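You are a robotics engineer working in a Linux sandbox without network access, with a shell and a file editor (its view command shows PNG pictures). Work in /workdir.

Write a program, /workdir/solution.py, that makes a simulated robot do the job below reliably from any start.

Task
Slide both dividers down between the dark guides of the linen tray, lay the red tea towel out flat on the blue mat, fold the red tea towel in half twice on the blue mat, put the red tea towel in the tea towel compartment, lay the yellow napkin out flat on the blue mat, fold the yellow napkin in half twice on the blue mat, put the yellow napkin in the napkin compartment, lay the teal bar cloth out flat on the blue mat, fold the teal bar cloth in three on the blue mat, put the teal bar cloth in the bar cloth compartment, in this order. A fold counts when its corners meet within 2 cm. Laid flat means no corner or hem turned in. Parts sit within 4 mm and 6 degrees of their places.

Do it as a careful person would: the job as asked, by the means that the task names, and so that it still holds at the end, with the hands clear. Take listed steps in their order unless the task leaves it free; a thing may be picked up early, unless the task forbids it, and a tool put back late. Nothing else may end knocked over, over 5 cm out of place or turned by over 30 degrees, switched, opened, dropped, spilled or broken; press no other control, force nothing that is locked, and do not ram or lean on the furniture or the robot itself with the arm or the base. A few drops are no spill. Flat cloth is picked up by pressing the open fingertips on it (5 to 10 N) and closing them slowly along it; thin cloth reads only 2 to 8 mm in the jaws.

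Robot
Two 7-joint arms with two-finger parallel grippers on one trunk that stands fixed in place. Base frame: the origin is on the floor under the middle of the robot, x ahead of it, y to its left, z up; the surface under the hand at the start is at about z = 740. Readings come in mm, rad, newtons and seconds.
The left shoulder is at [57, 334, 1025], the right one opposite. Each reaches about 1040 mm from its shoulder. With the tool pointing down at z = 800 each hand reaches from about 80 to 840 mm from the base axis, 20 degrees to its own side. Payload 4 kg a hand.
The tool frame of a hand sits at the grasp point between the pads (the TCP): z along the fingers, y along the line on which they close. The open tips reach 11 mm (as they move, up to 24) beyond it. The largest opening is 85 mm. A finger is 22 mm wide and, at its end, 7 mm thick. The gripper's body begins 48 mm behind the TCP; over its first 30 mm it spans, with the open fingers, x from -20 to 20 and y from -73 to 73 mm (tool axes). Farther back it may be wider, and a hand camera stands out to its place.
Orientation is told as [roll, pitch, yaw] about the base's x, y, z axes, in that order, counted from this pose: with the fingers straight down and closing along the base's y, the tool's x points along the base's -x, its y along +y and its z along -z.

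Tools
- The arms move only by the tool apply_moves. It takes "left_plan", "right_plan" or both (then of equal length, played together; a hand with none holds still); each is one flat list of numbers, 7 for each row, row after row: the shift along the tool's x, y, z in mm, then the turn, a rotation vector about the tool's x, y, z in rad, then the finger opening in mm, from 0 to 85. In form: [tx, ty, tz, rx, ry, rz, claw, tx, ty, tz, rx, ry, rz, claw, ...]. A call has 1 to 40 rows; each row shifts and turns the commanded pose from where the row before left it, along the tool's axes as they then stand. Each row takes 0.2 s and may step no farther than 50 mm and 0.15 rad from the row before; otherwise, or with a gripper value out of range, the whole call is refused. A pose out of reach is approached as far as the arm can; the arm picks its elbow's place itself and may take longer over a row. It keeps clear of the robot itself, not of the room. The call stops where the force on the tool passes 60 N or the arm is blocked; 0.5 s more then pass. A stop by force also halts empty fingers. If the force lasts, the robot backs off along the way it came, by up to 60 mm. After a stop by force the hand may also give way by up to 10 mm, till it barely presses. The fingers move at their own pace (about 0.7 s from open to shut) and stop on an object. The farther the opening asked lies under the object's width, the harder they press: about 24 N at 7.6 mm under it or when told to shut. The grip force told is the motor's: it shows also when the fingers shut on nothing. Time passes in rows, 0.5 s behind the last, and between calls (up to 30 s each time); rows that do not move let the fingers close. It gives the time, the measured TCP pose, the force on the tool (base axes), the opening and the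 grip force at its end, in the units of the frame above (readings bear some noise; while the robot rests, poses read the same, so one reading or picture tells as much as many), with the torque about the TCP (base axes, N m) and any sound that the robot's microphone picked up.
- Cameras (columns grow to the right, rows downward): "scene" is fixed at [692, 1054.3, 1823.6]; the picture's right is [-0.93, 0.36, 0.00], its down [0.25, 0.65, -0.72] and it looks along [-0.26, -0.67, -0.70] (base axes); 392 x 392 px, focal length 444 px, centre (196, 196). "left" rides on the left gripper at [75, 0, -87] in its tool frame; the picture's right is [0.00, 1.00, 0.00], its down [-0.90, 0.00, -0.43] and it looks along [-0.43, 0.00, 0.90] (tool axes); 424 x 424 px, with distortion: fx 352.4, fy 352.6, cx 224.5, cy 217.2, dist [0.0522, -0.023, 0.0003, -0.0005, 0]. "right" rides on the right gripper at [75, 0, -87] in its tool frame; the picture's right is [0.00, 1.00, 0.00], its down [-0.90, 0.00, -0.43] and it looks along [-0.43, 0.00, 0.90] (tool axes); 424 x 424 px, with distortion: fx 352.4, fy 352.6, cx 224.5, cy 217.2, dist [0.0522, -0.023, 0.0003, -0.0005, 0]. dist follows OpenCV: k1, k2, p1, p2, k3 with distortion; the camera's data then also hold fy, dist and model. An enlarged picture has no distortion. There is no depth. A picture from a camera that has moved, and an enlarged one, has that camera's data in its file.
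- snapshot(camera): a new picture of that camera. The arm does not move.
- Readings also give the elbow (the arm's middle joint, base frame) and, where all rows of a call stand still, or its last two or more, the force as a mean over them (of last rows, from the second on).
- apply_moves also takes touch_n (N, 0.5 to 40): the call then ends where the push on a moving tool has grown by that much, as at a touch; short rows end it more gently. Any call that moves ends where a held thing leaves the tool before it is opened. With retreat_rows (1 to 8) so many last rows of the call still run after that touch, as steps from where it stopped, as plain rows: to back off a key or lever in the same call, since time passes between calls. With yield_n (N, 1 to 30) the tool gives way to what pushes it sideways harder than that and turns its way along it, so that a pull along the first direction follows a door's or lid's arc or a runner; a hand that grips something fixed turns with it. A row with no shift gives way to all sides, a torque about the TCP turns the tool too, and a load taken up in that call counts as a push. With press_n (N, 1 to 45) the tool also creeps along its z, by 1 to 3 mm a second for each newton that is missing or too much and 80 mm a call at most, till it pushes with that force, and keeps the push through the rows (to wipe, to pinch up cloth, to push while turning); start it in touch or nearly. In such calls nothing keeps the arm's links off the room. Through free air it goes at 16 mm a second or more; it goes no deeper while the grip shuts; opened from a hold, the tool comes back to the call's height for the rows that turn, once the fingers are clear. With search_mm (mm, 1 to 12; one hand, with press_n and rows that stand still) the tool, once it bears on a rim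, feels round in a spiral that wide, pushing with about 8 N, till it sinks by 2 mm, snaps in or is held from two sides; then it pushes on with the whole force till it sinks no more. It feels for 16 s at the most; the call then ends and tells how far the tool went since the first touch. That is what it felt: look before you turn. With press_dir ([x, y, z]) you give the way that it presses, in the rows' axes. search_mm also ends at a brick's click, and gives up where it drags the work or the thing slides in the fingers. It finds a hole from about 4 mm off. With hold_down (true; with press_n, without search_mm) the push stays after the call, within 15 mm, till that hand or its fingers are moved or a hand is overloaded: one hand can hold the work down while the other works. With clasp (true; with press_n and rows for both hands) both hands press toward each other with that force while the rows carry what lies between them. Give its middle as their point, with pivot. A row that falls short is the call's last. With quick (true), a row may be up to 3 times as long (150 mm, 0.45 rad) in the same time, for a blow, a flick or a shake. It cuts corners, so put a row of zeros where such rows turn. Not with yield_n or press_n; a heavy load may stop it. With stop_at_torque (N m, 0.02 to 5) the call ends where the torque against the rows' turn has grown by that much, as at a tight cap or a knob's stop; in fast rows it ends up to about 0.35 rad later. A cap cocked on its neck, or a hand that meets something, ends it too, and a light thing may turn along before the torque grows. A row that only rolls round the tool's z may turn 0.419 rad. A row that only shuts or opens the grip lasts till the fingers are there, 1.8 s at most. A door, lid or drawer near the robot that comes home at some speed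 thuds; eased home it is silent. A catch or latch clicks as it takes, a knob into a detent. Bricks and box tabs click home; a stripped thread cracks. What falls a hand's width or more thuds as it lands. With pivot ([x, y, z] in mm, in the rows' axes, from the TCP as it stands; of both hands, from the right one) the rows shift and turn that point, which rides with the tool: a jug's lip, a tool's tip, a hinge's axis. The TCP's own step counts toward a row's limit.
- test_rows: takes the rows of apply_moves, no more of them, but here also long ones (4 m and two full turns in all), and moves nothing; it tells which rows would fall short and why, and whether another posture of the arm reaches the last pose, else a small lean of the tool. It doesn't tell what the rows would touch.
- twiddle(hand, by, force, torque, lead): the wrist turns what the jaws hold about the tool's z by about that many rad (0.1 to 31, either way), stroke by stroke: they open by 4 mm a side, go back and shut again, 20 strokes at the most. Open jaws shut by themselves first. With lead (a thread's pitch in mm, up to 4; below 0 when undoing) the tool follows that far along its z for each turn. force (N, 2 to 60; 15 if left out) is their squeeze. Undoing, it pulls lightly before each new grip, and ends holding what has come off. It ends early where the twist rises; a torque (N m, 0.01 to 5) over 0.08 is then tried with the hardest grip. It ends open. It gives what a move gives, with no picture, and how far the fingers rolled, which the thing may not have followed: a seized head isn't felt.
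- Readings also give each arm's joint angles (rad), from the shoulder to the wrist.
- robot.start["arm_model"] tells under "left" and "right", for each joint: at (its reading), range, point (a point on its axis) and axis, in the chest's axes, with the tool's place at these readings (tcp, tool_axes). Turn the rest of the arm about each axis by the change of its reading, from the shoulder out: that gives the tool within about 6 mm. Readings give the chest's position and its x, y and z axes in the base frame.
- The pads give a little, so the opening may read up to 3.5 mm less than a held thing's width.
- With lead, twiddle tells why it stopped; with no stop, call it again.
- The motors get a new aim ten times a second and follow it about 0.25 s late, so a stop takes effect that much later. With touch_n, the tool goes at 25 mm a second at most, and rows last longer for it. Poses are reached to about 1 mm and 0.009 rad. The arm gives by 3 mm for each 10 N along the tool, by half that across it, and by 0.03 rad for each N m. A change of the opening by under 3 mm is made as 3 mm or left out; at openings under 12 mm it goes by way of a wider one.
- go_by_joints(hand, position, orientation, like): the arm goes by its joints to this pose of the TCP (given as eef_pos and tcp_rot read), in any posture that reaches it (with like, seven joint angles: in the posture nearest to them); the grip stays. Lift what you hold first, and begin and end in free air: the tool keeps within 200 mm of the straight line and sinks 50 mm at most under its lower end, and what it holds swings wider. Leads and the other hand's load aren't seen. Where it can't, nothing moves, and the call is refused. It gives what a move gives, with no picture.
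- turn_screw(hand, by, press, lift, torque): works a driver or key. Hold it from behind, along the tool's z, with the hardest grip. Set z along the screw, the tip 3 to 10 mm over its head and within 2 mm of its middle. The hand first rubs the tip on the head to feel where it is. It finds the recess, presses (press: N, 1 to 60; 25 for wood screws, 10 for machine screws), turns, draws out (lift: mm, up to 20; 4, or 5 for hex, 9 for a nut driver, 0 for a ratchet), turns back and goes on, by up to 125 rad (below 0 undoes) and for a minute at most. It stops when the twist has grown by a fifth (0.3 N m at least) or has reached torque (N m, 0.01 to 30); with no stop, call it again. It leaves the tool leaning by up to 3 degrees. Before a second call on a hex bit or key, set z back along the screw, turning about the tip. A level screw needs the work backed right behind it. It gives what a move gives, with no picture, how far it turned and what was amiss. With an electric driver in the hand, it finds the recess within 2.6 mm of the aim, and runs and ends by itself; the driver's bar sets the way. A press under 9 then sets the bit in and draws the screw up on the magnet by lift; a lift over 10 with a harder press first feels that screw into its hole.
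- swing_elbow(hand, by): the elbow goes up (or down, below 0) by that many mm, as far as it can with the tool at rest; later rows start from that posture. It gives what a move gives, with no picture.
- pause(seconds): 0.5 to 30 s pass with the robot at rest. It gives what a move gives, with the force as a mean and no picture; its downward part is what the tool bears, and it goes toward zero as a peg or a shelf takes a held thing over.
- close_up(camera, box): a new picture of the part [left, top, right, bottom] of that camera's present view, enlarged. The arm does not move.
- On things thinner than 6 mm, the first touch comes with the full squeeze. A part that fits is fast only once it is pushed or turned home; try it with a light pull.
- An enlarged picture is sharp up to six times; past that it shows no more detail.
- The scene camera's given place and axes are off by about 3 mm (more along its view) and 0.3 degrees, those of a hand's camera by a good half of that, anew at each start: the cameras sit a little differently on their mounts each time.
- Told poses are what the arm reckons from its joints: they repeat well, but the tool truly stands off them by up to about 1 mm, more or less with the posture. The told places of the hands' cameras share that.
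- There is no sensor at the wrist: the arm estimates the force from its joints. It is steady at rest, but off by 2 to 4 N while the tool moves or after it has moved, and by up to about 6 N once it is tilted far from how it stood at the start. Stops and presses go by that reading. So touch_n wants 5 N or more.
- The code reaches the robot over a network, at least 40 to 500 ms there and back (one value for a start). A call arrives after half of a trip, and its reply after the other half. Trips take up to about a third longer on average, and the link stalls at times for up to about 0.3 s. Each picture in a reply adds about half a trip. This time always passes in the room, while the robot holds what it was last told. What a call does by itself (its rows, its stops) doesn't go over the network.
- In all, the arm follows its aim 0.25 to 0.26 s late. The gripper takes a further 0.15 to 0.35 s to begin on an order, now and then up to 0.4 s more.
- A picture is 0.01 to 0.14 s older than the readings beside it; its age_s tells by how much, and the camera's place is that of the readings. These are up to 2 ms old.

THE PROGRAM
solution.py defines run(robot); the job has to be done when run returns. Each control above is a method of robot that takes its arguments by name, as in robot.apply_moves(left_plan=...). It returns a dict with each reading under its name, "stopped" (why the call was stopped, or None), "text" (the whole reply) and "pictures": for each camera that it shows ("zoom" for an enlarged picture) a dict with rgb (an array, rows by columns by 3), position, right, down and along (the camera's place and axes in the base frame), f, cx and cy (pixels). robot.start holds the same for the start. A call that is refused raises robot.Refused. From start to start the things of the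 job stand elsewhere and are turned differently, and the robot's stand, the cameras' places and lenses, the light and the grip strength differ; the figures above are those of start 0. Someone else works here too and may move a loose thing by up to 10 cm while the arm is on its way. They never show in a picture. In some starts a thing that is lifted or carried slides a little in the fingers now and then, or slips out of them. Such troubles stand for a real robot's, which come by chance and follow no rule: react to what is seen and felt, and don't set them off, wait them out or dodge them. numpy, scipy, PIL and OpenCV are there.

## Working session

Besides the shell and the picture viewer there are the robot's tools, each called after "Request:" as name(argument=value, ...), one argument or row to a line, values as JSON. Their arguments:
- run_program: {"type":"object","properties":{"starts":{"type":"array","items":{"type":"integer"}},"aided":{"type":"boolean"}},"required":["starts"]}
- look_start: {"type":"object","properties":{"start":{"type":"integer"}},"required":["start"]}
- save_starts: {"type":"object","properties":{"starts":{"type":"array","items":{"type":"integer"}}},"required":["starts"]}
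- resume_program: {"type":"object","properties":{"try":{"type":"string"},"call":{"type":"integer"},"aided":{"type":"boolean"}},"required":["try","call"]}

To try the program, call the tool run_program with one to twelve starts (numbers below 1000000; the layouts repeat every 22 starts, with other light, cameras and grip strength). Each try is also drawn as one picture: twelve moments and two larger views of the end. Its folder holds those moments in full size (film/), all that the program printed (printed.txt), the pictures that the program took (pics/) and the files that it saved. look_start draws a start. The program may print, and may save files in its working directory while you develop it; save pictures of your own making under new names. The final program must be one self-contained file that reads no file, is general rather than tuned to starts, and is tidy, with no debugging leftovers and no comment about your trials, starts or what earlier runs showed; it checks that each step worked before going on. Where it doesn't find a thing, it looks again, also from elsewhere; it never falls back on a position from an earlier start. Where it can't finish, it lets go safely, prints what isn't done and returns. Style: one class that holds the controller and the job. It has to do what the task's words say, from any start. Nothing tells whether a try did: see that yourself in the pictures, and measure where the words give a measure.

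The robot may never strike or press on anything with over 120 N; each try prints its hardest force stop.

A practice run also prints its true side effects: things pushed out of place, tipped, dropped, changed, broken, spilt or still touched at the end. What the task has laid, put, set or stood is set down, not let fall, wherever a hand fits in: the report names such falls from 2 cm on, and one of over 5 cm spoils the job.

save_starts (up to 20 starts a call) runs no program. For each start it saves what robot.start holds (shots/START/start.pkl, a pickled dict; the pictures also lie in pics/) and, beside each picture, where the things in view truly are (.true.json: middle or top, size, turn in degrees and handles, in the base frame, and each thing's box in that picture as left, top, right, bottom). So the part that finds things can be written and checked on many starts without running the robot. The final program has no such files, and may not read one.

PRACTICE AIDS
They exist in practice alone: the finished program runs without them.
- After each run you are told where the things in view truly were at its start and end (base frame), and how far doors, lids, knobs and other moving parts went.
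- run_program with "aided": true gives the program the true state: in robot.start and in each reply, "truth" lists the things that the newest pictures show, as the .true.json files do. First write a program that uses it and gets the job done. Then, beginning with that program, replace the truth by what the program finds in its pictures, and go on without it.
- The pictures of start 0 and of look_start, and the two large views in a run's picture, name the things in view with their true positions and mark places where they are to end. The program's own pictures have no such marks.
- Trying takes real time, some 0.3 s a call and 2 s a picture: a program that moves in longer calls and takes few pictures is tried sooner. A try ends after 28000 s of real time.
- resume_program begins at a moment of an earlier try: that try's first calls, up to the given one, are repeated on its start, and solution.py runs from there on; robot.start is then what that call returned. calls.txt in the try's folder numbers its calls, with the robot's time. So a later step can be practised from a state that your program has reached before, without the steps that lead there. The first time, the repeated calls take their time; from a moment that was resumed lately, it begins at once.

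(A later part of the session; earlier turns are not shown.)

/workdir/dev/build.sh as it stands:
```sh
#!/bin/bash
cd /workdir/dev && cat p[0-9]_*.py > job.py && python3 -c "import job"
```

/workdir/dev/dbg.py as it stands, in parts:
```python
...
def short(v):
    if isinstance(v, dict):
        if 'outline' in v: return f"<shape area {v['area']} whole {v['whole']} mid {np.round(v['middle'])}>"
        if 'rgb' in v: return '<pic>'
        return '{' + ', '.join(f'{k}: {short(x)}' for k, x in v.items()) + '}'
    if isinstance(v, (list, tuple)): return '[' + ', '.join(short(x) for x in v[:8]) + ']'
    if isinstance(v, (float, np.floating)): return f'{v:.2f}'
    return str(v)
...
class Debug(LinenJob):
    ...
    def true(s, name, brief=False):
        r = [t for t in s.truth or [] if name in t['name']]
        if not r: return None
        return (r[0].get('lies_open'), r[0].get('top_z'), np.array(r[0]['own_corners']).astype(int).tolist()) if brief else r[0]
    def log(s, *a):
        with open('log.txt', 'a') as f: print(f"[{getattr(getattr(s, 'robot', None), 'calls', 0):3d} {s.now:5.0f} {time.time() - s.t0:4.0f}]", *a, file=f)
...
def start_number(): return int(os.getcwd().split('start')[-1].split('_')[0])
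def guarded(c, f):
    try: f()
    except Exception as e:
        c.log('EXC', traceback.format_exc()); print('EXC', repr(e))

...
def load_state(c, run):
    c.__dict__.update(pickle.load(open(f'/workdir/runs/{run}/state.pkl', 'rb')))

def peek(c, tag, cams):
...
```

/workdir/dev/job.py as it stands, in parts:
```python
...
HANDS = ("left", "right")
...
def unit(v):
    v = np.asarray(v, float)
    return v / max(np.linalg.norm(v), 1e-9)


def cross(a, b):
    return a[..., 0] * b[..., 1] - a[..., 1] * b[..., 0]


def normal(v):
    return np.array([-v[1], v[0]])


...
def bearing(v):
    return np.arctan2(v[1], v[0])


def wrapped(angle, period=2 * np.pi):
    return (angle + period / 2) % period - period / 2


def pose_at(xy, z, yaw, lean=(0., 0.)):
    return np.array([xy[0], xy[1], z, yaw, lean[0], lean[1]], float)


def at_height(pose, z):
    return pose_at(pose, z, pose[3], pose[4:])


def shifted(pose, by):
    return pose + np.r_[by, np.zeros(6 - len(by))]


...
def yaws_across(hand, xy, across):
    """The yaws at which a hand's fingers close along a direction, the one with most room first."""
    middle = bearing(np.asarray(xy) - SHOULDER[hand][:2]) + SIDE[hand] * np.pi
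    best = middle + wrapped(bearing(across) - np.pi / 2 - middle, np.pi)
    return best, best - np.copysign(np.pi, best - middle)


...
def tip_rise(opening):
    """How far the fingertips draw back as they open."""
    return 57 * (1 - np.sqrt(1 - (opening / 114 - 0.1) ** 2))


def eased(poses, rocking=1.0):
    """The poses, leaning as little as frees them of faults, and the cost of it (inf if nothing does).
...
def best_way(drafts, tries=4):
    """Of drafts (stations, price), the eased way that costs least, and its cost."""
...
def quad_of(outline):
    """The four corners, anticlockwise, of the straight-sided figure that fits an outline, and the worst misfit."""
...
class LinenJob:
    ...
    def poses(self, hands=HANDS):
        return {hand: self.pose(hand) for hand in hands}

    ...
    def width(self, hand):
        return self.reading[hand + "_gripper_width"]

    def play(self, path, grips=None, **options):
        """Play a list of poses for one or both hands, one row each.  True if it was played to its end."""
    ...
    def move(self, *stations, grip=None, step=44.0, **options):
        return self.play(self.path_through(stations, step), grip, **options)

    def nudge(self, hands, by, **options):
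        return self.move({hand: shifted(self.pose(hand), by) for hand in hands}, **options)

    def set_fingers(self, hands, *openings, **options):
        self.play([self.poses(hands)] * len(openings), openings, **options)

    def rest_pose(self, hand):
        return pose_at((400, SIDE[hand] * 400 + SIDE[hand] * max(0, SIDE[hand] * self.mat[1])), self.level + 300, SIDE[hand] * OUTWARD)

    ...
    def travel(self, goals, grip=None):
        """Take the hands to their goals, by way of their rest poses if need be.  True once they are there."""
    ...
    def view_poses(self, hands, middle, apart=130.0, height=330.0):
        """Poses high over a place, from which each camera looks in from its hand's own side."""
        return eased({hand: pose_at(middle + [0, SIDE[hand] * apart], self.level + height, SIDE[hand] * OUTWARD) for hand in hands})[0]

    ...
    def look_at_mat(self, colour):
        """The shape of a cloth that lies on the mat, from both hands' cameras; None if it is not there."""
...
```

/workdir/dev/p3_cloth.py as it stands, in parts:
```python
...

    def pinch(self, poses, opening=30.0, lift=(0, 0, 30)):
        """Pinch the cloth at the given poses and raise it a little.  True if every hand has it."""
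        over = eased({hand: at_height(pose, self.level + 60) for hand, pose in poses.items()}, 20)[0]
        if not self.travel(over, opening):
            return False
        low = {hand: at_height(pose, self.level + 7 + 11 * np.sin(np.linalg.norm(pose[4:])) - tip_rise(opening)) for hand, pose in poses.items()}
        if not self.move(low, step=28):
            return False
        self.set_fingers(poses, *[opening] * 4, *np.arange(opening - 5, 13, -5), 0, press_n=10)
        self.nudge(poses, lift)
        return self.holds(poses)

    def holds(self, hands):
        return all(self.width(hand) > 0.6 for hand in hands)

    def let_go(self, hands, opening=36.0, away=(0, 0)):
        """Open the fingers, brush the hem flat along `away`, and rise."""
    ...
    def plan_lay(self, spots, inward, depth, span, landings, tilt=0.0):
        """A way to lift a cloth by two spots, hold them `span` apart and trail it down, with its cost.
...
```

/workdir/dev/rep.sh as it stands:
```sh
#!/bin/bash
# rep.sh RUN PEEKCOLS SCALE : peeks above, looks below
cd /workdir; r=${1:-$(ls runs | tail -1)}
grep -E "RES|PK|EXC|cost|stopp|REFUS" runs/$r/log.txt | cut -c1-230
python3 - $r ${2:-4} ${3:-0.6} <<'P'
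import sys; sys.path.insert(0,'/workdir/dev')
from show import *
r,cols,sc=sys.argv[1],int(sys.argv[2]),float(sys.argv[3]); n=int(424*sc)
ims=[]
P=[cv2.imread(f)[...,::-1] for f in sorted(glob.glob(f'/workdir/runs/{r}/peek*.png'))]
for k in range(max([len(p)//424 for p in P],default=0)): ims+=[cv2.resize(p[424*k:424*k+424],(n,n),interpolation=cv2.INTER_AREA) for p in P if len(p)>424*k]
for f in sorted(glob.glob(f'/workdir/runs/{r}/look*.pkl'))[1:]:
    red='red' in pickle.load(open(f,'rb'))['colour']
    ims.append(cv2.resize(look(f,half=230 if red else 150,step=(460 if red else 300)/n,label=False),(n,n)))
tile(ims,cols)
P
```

```bash
cd /workdir
python3 - <<'E'
s=open('/workdir/dev/p3_cloth.py').read()
a=s.index('    def pinch('); b=s.index('    def holds(')
s=s[:a]+'''    def pinch(self, poses, opening=30.0, lift=(0, 0, 30), scoop=(0, 0)):
        """Pinch the cloth at the given poses and raise it a little.  True if every hand has it.

        With `scoop`, the finger on that side stands still and the other one comes to it."""
        over = eased({hand: at_height(pose, self.level + 60) for hand, pose in poses.items()}, 20)[0]
        if not self.travel(over, opening):
            return False
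        low = {hand: at_height(pose, self.level + 7 + 11 * np.sin(np.linalg.norm(pose[4:])) - tip_rise(opening))
               for hand, pose in poses.items()}
        if not self.move(low, step=28):
            return False
        openings = np.r_[[opening] * 4, np.arange(opening - 5, 12, -5), 0]
        low = self.poses(poses)
        self.play([{hand: shifted(pose, np.multiply(scoop, opening - max(now, 8)) / 2) for hand, pose in low.items()}
                   for now in openings], openings, press_n=10)
        self.nudge(poses, lift)
        return self.holds(poses)

'''+s[b:]
open('/workdir/dev/p3_cloth.py','w').write(s)
E
cat > dev/p4_fold.py <<'E'
    # ------------------------------------------------------------------ folding

    def plan_fold(self, edge, onto, insets, opening, back, low, tilt):
        """A way for both hands to lay an edge's two corners onto two places, with its cost."""
        along, forth = unit(edge[1] - edge[0]), unit(onto.mean(0) - edge.mean(0))
        insets = np.outer(insets * np.array([1, -1]), along)
        starts, ends = edge + insets + (opening / 2 - 1) * forth, onto + insets - back * forth
        height = 0.75 * (np.linalg.norm(onto.mean(0) - edge.mean(0)) / 2 - opening + 5) + low / 2
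        keys = ((0, 0, 20, 0), (0, 60, 20, 0), (0.38, height, 1, 0), (0.66, height, 1, 0.6), (1, low, 4, 1))
        drafts = []
        for hands in itertools.permutations(HANDS):
            for yaws in itertools.product(*(yaws_across(hand, start, forth) for hand, start in zip(hands, starts))):
                drafts.append(([({hand: pose_at(start + share * (end - start), self.level + z, yaw, lean * tilt * forth)
                                  for hand, start, end, yaw in zip(hands, starts, ends, yaws)}, rocking)
                                for share, z, rocking, lean in keys], 0))
        return best_way(drafts)

E
dev/build.sh; cat > solution.py <<'E'
import sys; sys.path.insert(0, '/workdir/dev')
from dbg import *
def run(robot):
    n = start_number(); c = Debug(robot); load_state(c, f'008_start{n}')
    colour = 'yellow'
    def look(tag):
        s = c.look_at_mat(colour); T = c.true(colour); c.log('RES', tag, T['own_corners'], T['top_z']); return quad_of(s['outline'])[0]
    def pk(tag, cams=()):
        if cams: peek(c, tag, cams)
        else: c.robot.snapshot(camera='left')
        c.log('PK', tag, c.true(colour, True), c.width('left'), c.width('right'))
    def fold(q, forth, insets, opening, back, cams):
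        k = np.argmin((q + np.roll(q, -1, 0)) @ forth); edge, onto = q[[k, (k + 1) % 4]], q[[k - 1, (k + 2) % 4]]
        forth = unit(onto.mean(0) - edge.mean(0))
        way, cost = c.plan_fold(edge, onto, insets, opening, back, 14, 0.5); c.log('cost', cost, short(way[0]), short(way[-1]))
        c.pinch(way[0], opening, np.r_[12 * forth, 20], forth); pk('lift', cams); c.move(*way[2:4], step=25); pk('top', cams)
        c.move(way[4], step=25); pk('end', cams); c.let_go(HANDS, 24); pk('up', cams)
    def go():
        q = look('start'); fold(q, np.array([0, 1.]), (40, 40), 30, 26, ()); q = look('1')
        fold(q, np.array([-1., 0]), (14, 38), 44, 38, HANDS); q = look('2')
    guarded(c, go)
E
```

```text
(no output)
```

Request:
resume_program(
  try="008_start7",
  call=81,
  aided=true,
)

```text
start 7: the program ran to its end; ended at 219 s after 37 calls; force stops 0; side effects: none; picture: runs/019_start7/film.png
truly, at the start (base frame, mm): bamboo divider middle [719.0, -91.0, 766.0], turned -89.0 degrees; bamboo divider middle [769.0, -90.0, 766.0], turned -89.0 degrees; red tea towel middle [657.0, 391.0, 756.0], its own corners [[744.0, 446.0, 741.0], [776.0, 400.0, 747.0], [711.0, 297.0, 741.0], [520.0, 414.0, 741.0]], 26% lying open; blue mat top [490.0, -40.0, 742.0], turned -90.0 degrees; tea towel compartment top [726.0, -460.0, 748.0], turned -90.0 degrees; yellow napkin middle [386.0, 358.0, 754.0], its own corners [[361.0, 448.0, 741.0], [349.0, 323.0, 742.0], [443.0, 237.0, 741.0], [426.0, 473.0, 741.0]], 37% lying open; napkin compartment top [545.0, -460.0, 748.0], turned -90.0 degrees; teal bar cloth middle [806.0, 103.0, 762.0], its own corners [[868.0, 118.0, 743.0], [797.0, 29.0, 744.0], [870.0, 92.0, 747.0], [753.0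, 225.0, 744.0]], 26% lying open; bar cloth compartment top [394.0, -460.0, 748.0], turned -90.0 degrees; bamboo linen tray middle [575.0, -460.0, 764.0], turned -90.0 degrees; divider rest middle [744.0, -90.0, 750.0], turned -89.0 degrees
truly, at the end (base frame, mm): bamboo divider middle [719.0, -91.0, 766.0], turned -89.0 degrees; bamboo divider middle [769.0, -90.0, 766.0], turned -89.0 degrees; red tea towel middle [657.0, 391.0, 756.0], its own corners [[744.0, 446.0, 741.0], [776.0, 400.0, 747.0], [711.0, 297.0, 741.0], [520.0, 414.0, 741.0]], 26% lying open; blue mat top [490.0, -40.0, 742.0], turned -90.0 degrees; tea towel compartment top [726.0, -460.0, 748.0], turned -90.0 degrees; yellow napkin middle [411.0, 77.0, 747.0], its own corners [[344.0, 147.0, 743.0], [348.0, 146.0, 755.0], [353.0, 142.0, 753.0], [383.0, 140.0, 767.0]], 27% lying open; napkin compartment top [545.0, -460.0, 748.0], turned -90.0 degrees; teal bar cloth middle [806.0, 103.0, 762.0], its own corners [[868.0, 118.0, 743.0], [797.0, 29.0, 744.0], [870.0, 92.0, 747.0], [753.0, 225.0, 744.0]], 26% lying open; bar cloth compartment top [394.0, -460.0, 748.0], turned -90.0 degrees; divider rest middle [744.0, -90.0, 750.0], turned -89.0 degrees
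```

```bash
cd /workdir; dev/rep.sh "" 5 0.6
```

```text
[  3   170    2] RES start [[359.0, 139.0, 743.0], [365.0, -137.0, 743.0], [627.0, -136.0, 748.0], [623.0, 133.0, 743.0]] 755.0
[  3   170    2] cost 0.0005975245738228342 {right: [ 400.39 -122.6   742.      0.      0.      0.  ], left: [ 586.98 -124.11  742.      3.15    0.      0.  ]} {right: [396.26 110.76 756.     0.    -0.     0.5 ], left: [588.96 111
[  8   184   16] PK lift (0.89, 772.0, [[359, 141, 743], [373, -121, 761], [610, -125, 762], [624, 131, 743]]) 1.5 2.1
[ 10   186   23] PK top (0.54, 847.0, [[360, 142, 743], [372, 13, 844], [621, 19, 844], [623, 131, 743]]) 1.5 2.1
[ 12   188   28] PK end (0.49, 772.0, [[358, 148, 743], [370, 94, 769], [618, 97, 771], [624, 131, 743]]) 1.5 2.1
[ 15   191   35] PK up (0.5, 761.0, [[357, 148, 743], [363, 144, 759], [624, 133, 761], [627, 131, 743]]) 23.7 24.0
[ 18   200   42] RES 1 [[357.0, 148.0, 743.0], [363.0, 144.0, 759.0], [624.0, 133.0, 761.0], [627.0, 131.0, 743.0]] 761.0
[ 18   200   42] cost 0.9222593976724903 {right: [606.82  21.66 742.    -4.75  -0.01  -0.21], left: [608.39  94.13 742.     4.68   0.01   0.21]} {right: [386.3   25.   756.    -4.75  -0.51  -0.27], left: [391.9  106.67 756.     4.
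[ 24   208   59] PK lift (0.44, 783.0, [[346, 143, 743], [353, 139, 759], [569, 122, 781], [590, 126, 762]]) 2.4 8.1
[ 27   211   69] PK top (0.29, 849.0, [[346, 143, 743], [353, 139, 759], [450, 126, 845], [476, 135, 830]]) 2.4 8.1
[ 30   212   79] PK end (0.26, 779.0, [[344, 148, 743], [350, 145, 757], [371, 127, 773], [401, 138, 767]]) 2.4 2.7
[ 34   216   92] PK up (0.27, 769.0, [[344, 147, 743], [348, 146, 755], [353, 142, 753], [383, 140, 767]]) 24.3 24.0
[ 37   219   96] RES 2 [[344.0, 147.0, 743.0], [348.0, 146.0, 755.0], [353.0, 142.0, 753.0], [383.0, 140.0, 767.0]] 769.0
```

View /workdir/dev/v.png

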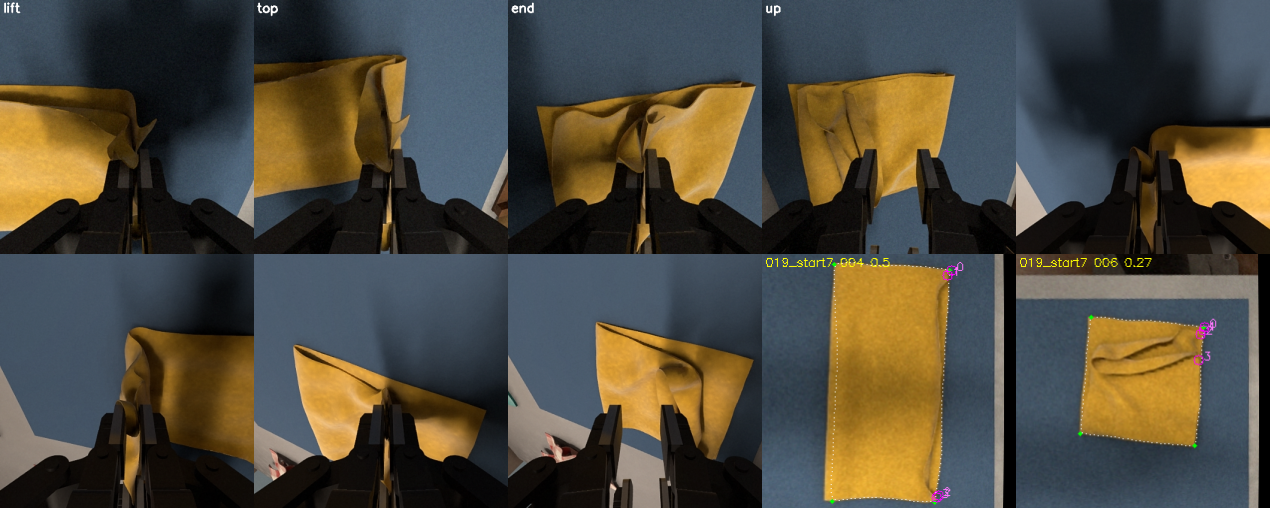

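```bash
cd /workdir; sed -i 's/openings, press_n=10)/openings, press_n=self.PRESS)/; s/np.arange(opening - 5, 12, -5), 0\]/np.arange(opening - self.PACE, 12, -self.PACE), 0]/; s/^    def pinch(/    PRESS, PACE = 10, 5\n\n    def pinch(/' dev/p3_cloth.py; dev/build.sh; cat > solution.py <<'E'
import sys; sys.path.insert(0, '/workdir/dev')
from dbg import *
def run(robot):
    n = start_number(); c = Debug(robot); load_state(c, f'008_start{n}')
    colour = 'yellow'
    def T():
        c.robot.snapshot(camera='left'); return np.array(c.true(colour)['own_corners'])[:, :2]
    def test(axis, share, opening, press, pace):
        q = T(); o = np.array([0, 1, 2, 3]) if cross(q[1] - q[0], q[2] - q[1]) > 0 else np.array([3, 2, 1, 0])
        o = np.roll(o, -np.argmin((q[o] + np.roll(q[o], -1, 0)) @ axis)); q = q[o]
        mids = np.array([q[0] + share * (q[3] - q[0]), q[1] + share * (q[2] - q[1])]); u = unit(mids[1] - mids[0]); spots = mids + [13 * u, -13 * u]
        way, cost = c.plan_lay(spots, axis, 100, np.linalg.norm(spots[0] - spots[1]) - 1, [(-axis, spots.mean(0) - axis * 50, 0)], 0)
        c.PRESS, c.PACE = press, pace
        c.pinch(way[0], opening, (0, 0, 0.1)); r = c.reading; d = (T()[o] - q) @ axis
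        hs = sorted(HANDS, key=lambda h: np.linalg.norm(way[0][h][:2] - spots[0]))
        c.log('RES', axis, share, opening, press, pace, '|', *[f"{h[0]} take {d[a]:.0f} {-d[b]:.0f} w{c.width(h)} tilt {c.pose(h)[4:] @ axis * 1000:.0f} M {np.array(r[h + '_moment'])[:2] @ normal(axis):.2f} F {r[h + '_force'][2]} |" for h, a, b in zip(hs, (0, 1), (3, 2))])
        c.set_fingers(HANDS, 0, 15, *np.arange(22, opening + 8, 7.), opening + 8, press_n=8); c.nudge(HANDS, [0, 0, 60]); c.log('RES   after', (T()[o] - q) @ axis, c.true(colour)['top_z'])
    def go():
        X, Y = np.eye(2)
        test(X, .5, 60, 20, 5); test(X, .22, 60, 10, 5); test(X, .78, 60, 20, 3)
        test(Y, .5, 60, 10, 3); test(Y, .22, 44, 20, 5); test(Y, .78, 60, 30, 5)
        c.look_at_mat(colour); c.look_at_mat(colour)
    guarded(c, go)
E
```

```text
(no output)
```

Request:
resume_program(
  try="008_start7",
  call=81,
  aided=true,
)

```text
start 7: the program ran to its end; ended at 357 s after 60 calls; force stops 0; side effects: none; picture: runs/020_start7/film.png
truly, at the start (base frame, mm): bamboo divider middle [719.0, -91.0, 766.0], turned -89.0 degrees; bamboo divider middle [769.0, -90.0, 766.0], turned -89.0 degrees; red tea towel middle [657.0, 391.0, 756.0], its own corners [[744.0, 446.0, 741.0], [776.0, 400.0, 747.0], [711.0, 297.0, 741.0], [520.0, 414.0, 741.0]], 26% lying open; blue mat top [490.0, -40.0, 742.0], turned -90.0 degrees; tea towel compartment top [726.0, -460.0, 748.0], turned -90.0 degrees; yellow napkin middle [386.0, 358.0, 754.0], its own corners [[361.0, 448.0, 741.0], [349.0, 323.0, 742.0], [443.0, 237.0, 741.0], [426.0, 473.0, 741.0]], 37% lying open; napkin compartment top [545.0, -460.0, 748.0], turned -90.0 degrees; teal bar cloth middle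 [806.0, 103.0, 762.0], its own corners [[868.0, 118.0, 743.0], [797.0, 29.0, 744.0], [870.0, 92.0, 747.0], [753.0, 225.0, 744.0]], 26% lying open; bar cloth compartment top [394.0, -460.0, 748.0], turned -90.0 degrees; bamboo linen tray middle [575.0, -460.0, 764.0], turned -90.0 degrees; divider rest middle [744.0, -90.0, 750.0], turned -89.0 degrees
truly, at the end (base frame, mm): bamboo divider middle [719.0, -91.0, 766.0], turned -89.0 degrees; bamboo divider middle [769.0, -90.0, 766.0], turned -89.0 degrees; red tea towel middle [657.0, 391.0, 756.0], its own corners [[744.0, 446.0, 741.0], [776.0, 400.0, 747.0], [711.0, 297.0, 741.0], [520.0, 414.0, 741.0]], 26% lying open; blue mat top [490.0, -40.0, 742.0], turned -90.0 degrees; tea towel compartment top [726.0, -460.0, 748.0], turned -90.0 degrees; yellow napkin middle [489.0, -5.0, 746.0], its own corners [[356.0, 115.0, 743.0], [357.0, -121.0, 743.0], [624.0, -125.0, 750.0], [622.0, 114.0, 743.0]], 84% lying open; napkin compartment top [545.0, -460.0, 748.0], turned -90.0 degrees; teal bar cloth middle [806.0, 103.0, 762.0], its own corners [[868.0, 118.0, 743.0], [797.0, 29.0, 744.0], [870.0, 92.0, 747.0], [753.0, 225.0, 744.0]], 26% lying open; bar cloth compartment top [394.0, -460.0, 748.0], turned -90.0 degrees; divider rest middle [744.0, -90.0, 750.0], turned -89.0 degrees
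```

```bash
cd /workdir; dev/rep.sh "" 1 1
```

```text
[  6   186   27] RES [1. 0.] 0.5 60 20 5 | l take 27 27 w2.4 tilt -14 M 0.22 F 18.6 | r take 22 36 w2.4 tilt -9 M 0.29 F 21.1 |
[  9   194   44] RES   after [-1. 18. -7. -1.] 756.0
[ 15   204   65] RES [1. 0.] 0.22 60 10 5 | l take 27 23 w8.1 tilt -0 M -0.12 F 9.9 | r take 25 26 w2.1 tilt -1 M -0.10 F 10.4 |
[ 18   211   81] RES   after [  1.  -8. -26. -23.] 766.0
[ 22   218   91]     . apply 20 {'press_n': 20} l[550 112 766] w48.0 F[ 0.5 -1.4  0.9] r[ 551 -128  765] w48.0 F[-1.5 -1.5  0.2] stopped in row 8 (right hand): the held thing left the tool; the commanded pose is now the measured o
[ 24   223  104] RES [1. 0.] 0.78 60 20 3 | l take 15 14 w2.1 tilt -10 M 0.09 F 5.4 | r take -2 -9 w2.1 tilt -21 M 0.11 F 6.3 |
[ 27   230  118] RES   after [14. -2.  7.  1.] 766.0
[ 33   250  156] RES [0. 1.] 0.5 60 10 3 | l take 32 37 w2.4 tilt 4 M 0.07 F 9.2 | r take 34 29 w2.4 tilt -1 M 0.01 F 9.1 |
[ 36   254  164] RES   after [ 5.  6. -6. -7.] 757.0
[ 42   267  189] RES [0. 1.] 0.22 44 20 5 | l take 18 12 w2.1 tilt 12 M -0.16 F 20.8 | r take 29 7 w2.4 tilt 0 M 0.02 F 20.5 |
[ 45   271  197] RES   after [  1.  -4.  -7. -13.] 758.0
[ 51   327  345] RES [0. 1.] 0.78 60 30 5 | r take 12 31 w72.3 tilt 0 M 0.83 F 30.7 | l take 11 33 w72.3 tilt 3 M -0.12 F 35.2 |
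[ 54   347  391] RES   after [ 7. 12. -1. -5.] 768.0
```

View /workdir/dev/v.png

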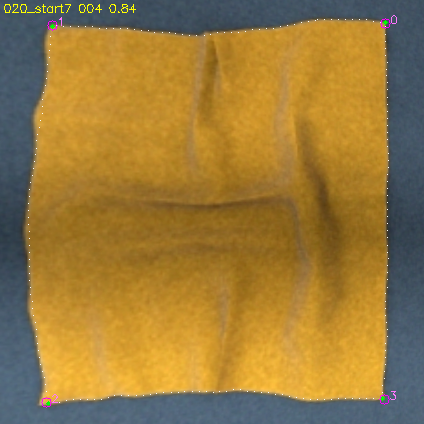

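```bash
cd /workdir; cat > solution.py <<'E'
import sys; sys.path.insert(0, '/workdir/dev')
from dbg import *
def run(robot):
    n = start_number(); c = Debug(robot); load_state(c, f'008_start{n}')
    colour = 'yellow'; h = 'right'
    def look(tag):
        s = c.look_at_mat(colour); T = c.true(colour); c.log('RES', tag, T['own_corners'], T['top_z']); return quad_of(s['outline'])[0]
    def pk(tag, cams=('right',)): peek(c, tag, cams); c.log('PK', tag, c.true(colour, True), c.width(h))
    def halve(q, t, opening, offset):
        k = np.argmax((q + np.roll(q, -1, 0)) @ t); q = np.roll(q, -k, 0)
        t = unit(q[0] + q[1] - q[2] - q[3]); D = np.linalg.norm(q[0] + q[1] - q[2] - q[3]) / 4; hang = D - opening / 2 + 4
        spot = q.mean(0) - offset * t; yaw = yaws_across(h, spot, t)[0]
        c.travel({'left': c.rest_pose('left')})
        c.pinch({h: pose_at(spot, c.level, yaw)}, opening, (0, 0, 0.1)); pk('shut')
        end = spot + t * 50
        P = lambda back, z, tilt=0: {h: pose_at(end - t * back, c.level + z, yaw, tilt * t)}
        c.move(P(50, 60), P(hang + 70, hang + 25)); pk('top')
        c.move(P(hang + 70, hang + 10), P(hang + 25, hang - 30, .3), P(hang - 35, hang - 30, .5), P(0, 14, .8), step=30); pk('end')
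        c.let_go([h], 24); pk('up')
    def carry(q, t, opening, goal):
        k = np.argmax((q + np.roll(q, -1, 0)) @ t); q = np.roll(q, -k, 0)
        inward = normal(unit(q[1] - q[0])); D = np.linalg.norm(q[3] + q[2] - q[0] - q[1]) / 2
        spot = (q[0] + q[1]) / 2 + (opening / 2 - 3) * inward; hang = D - opening + 8
        yaw = yaws_across(h, spot, inward)[0]; yaw2 = yaw + wrapped(bearing(-t) - bearing(inward))
        end = goal + t * (hang - D / 2); floor = 748
        c.travel({'left': c.rest_pose('left')})
        c.pinch({h: pose_at(spot, c.level, yaw)}, opening, (0, 0, 20), inward); pk('lift')
        c.move({h: pose_at(spot + inward * hang * 0.7, c.level + hang + 75, yaw)}); pk('hang')
        wall = goal - t * 87
        c.move({h: pose_at(wall - t * 40, floor + hang + 70, yaw2)}, {h: pose_at(wall - t * 30, floor + hang + 5, yaw2)}, {h: pose_at(wall + t * 45, floor + 70, yaw2)}, step=30); pk('rim')
        c.move({h: pose_at(end + 10 * t, floor + 35, yaw2)}, {h: pose_at(end + 10 * t, floor + 8, yaw2)}, step=25); pk('end')
        c.let_go([h], 36); pk('up')
        c.travel(c.view_poses([h], goal, 30, 200), 85); pk('view')
    def go():
        t = np.array([-1., 0])
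        q = look('start'); halve(q, t, 72, -3); q = look('2'); carry(q, t, 32, np.array([575 + 238 - 87., -460]))
    guarded(c, go)
E
```

```text
(no output)
```

Request:
resume_program(
  try="016_start7",
  call=99,
  aided=true,
)

```text
start 7: the program ran to its end; ended at 258 s after 36 calls; force stops 0; side effects: none; picture: runs/021_start7/film.png
truly, at the start (base frame, mm): bamboo divider middle [719.0, -91.0, 766.0], turned -89.0 degrees; bamboo divider middle [769.0, -90.0, 766.0], turned -89.0 degrees; red tea towel middle [657.0, 391.0, 756.0], its own corners [[744.0, 446.0, 741.0], [776.0, 400.0, 747.0], [711.0, 297.0, 741.0], [520.0, 414.0, 741.0]], 26% lying open; blue mat top [490.0, -40.0, 742.0], turned -90.0 degrees; tea towel compartment top [726.0, -460.0, 748.0], turned -90.0 degrees; yellow napkin middle [386.0, 358.0, 754.0], its own corners [[361.0, 448.0, 741.0], [349.0, 323.0, 742.0], [443.0, 237.0, 741.0], [426.0, 473.0, 741.0]], 37% lying open; napkin compartment top [545.0, -460.0, 748.0], turned -90.0 degrees; teal bar cloth middle [806.0, 103.0, 762.0], its own corners [[868.0, 118.0, 743.0], [797.0, 29.0, 744.0], [870.0, 92.0, 747.0], [753.0, 225.0, 744.0]], 26% lying open; bar cloth compartment top [394.0, -460.0, 748.0], turned -90.0 degrees; bamboo linen tray middle [575.0, -460.0, 764.0], turned -90.0 degrees; divider rest middle [744.0, -90.0, 750.0], turned -89.0 degrees
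truly, at the end (base frame, mm): bamboo divider middle [719.0, -91.0, 766.0], turned -89.0 degrees; bamboo divider middle [769.0, -90.0, 766.0], turned -89.0 degrees; red tea towel middle [657.0, 391.0, 756.0], its own corners [[744.0, 446.0, 741.0], [776.0, 400.0, 747.0], [711.0, 297.0, 741.0], [520.0, 414.0, 741.0]], 26% lying open; blue mat top [490.0, -40.0, 742.0], turned -90.0 degrees; tea towel compartment top [726.0, -460.0, 748.0], turned -90.0 degrees; yellow napkin middle [691.0, -425.0, 757.0], its own corners [[744.0, -389.0, 766.0], [689.0, -329.0, 776.0], [769.0, -352.0, 756.0], [756.0, -434.0, 756.0]], 30% lying open; napkin compartment top [545.0, -460.0, 748.0], turned -90.0 degrees; teal bar cloth middle [806.0, 103.0, 762.0], its own corners [[868.0, 118.0, 743.0], [797.0, 29.0, 744.0], [870.0, 92.0, 747.0], [753.0, 225.0, 744.0]], 26% lying open; bar cloth compartment top [394.0, -460.0, 748.0], turned -90.0 degrees; bamboo linen tray middle [575.0, -460.0, 764.0], turned -90.0 degrees
```

```bash
cd /workdir; dev/rep.sh "" 6 0.55
```

```text
[  3   196    3] RES start [[352.0, 40.0, 747.0], [351.0, 35.0, 746.0], [622.0, 44.0, 745.0], [620.0, 40.0, 751.0]] 757.0
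[  9   213   37] PK shut (0.35, 777.0, [[389, 47, 746], [386, 41, 747], [596, 36, 744], [589, 30, 751]]) 2.7
[ 11   215   46] PK top (0.08, 894.0, [[596, 49, 764], [596, 33, 756], [617, 35, 754], [621, 33, 762]]) 2.7
[ 13   218   62] PK end (0.24, 775.0, [[527, 62, 746], [550, 38, 743], [548, 41, 748], [541, 39, 751]]) 2.7
[ 16   221   72] PK up (0.26, 765.0, [[527, 62, 746], [550, 37, 743], [548, 41, 748], [541, 38, 751]]) 23.7
[ 19   227   78] RES 2 [[527.0, 62.0, 746.0], [550.0, 37.0, 743.0], [548.0, 41.0, 748.0], [541.0, 38.0, 751.0]] 765.0
[ 25   240   97] PK lift (0.24, 783.0, [[540, 56, 746], [560, 29, 743], [559, 32, 749], [540, 33, 751]]) 2.1
[ 27   242  106] PK hang (0.11, 946.0, [[505, 64, 809], [478, -55, 743], [521, -46, 743], [508, 5, 807]]) 2.1
[ 29   246  118] PK rim (0.16, 944.0, [[783, -264, 815], [679, -279, 773], [763, -285, 763], [790, -310, 820]]) 2.1
[ 31   249  132] PK end (0.28, 783.0, [[757, -368, 768], [681, -332, 780], [771, -332, 756], [770, -416, 759]]) 2.1
[ 34   252  142] PK up (0.3, 778.0, [[745, -389, 767], [689, -329, 776], [769, -352, 756], [756, -434, 756]]) 36.0
[ 36   258  148] PK view (0.3, 778.0, [[744, -389, 766], [689, -329, 776], [769, -352, 756], [756, -434, 756]]) 85.2
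```

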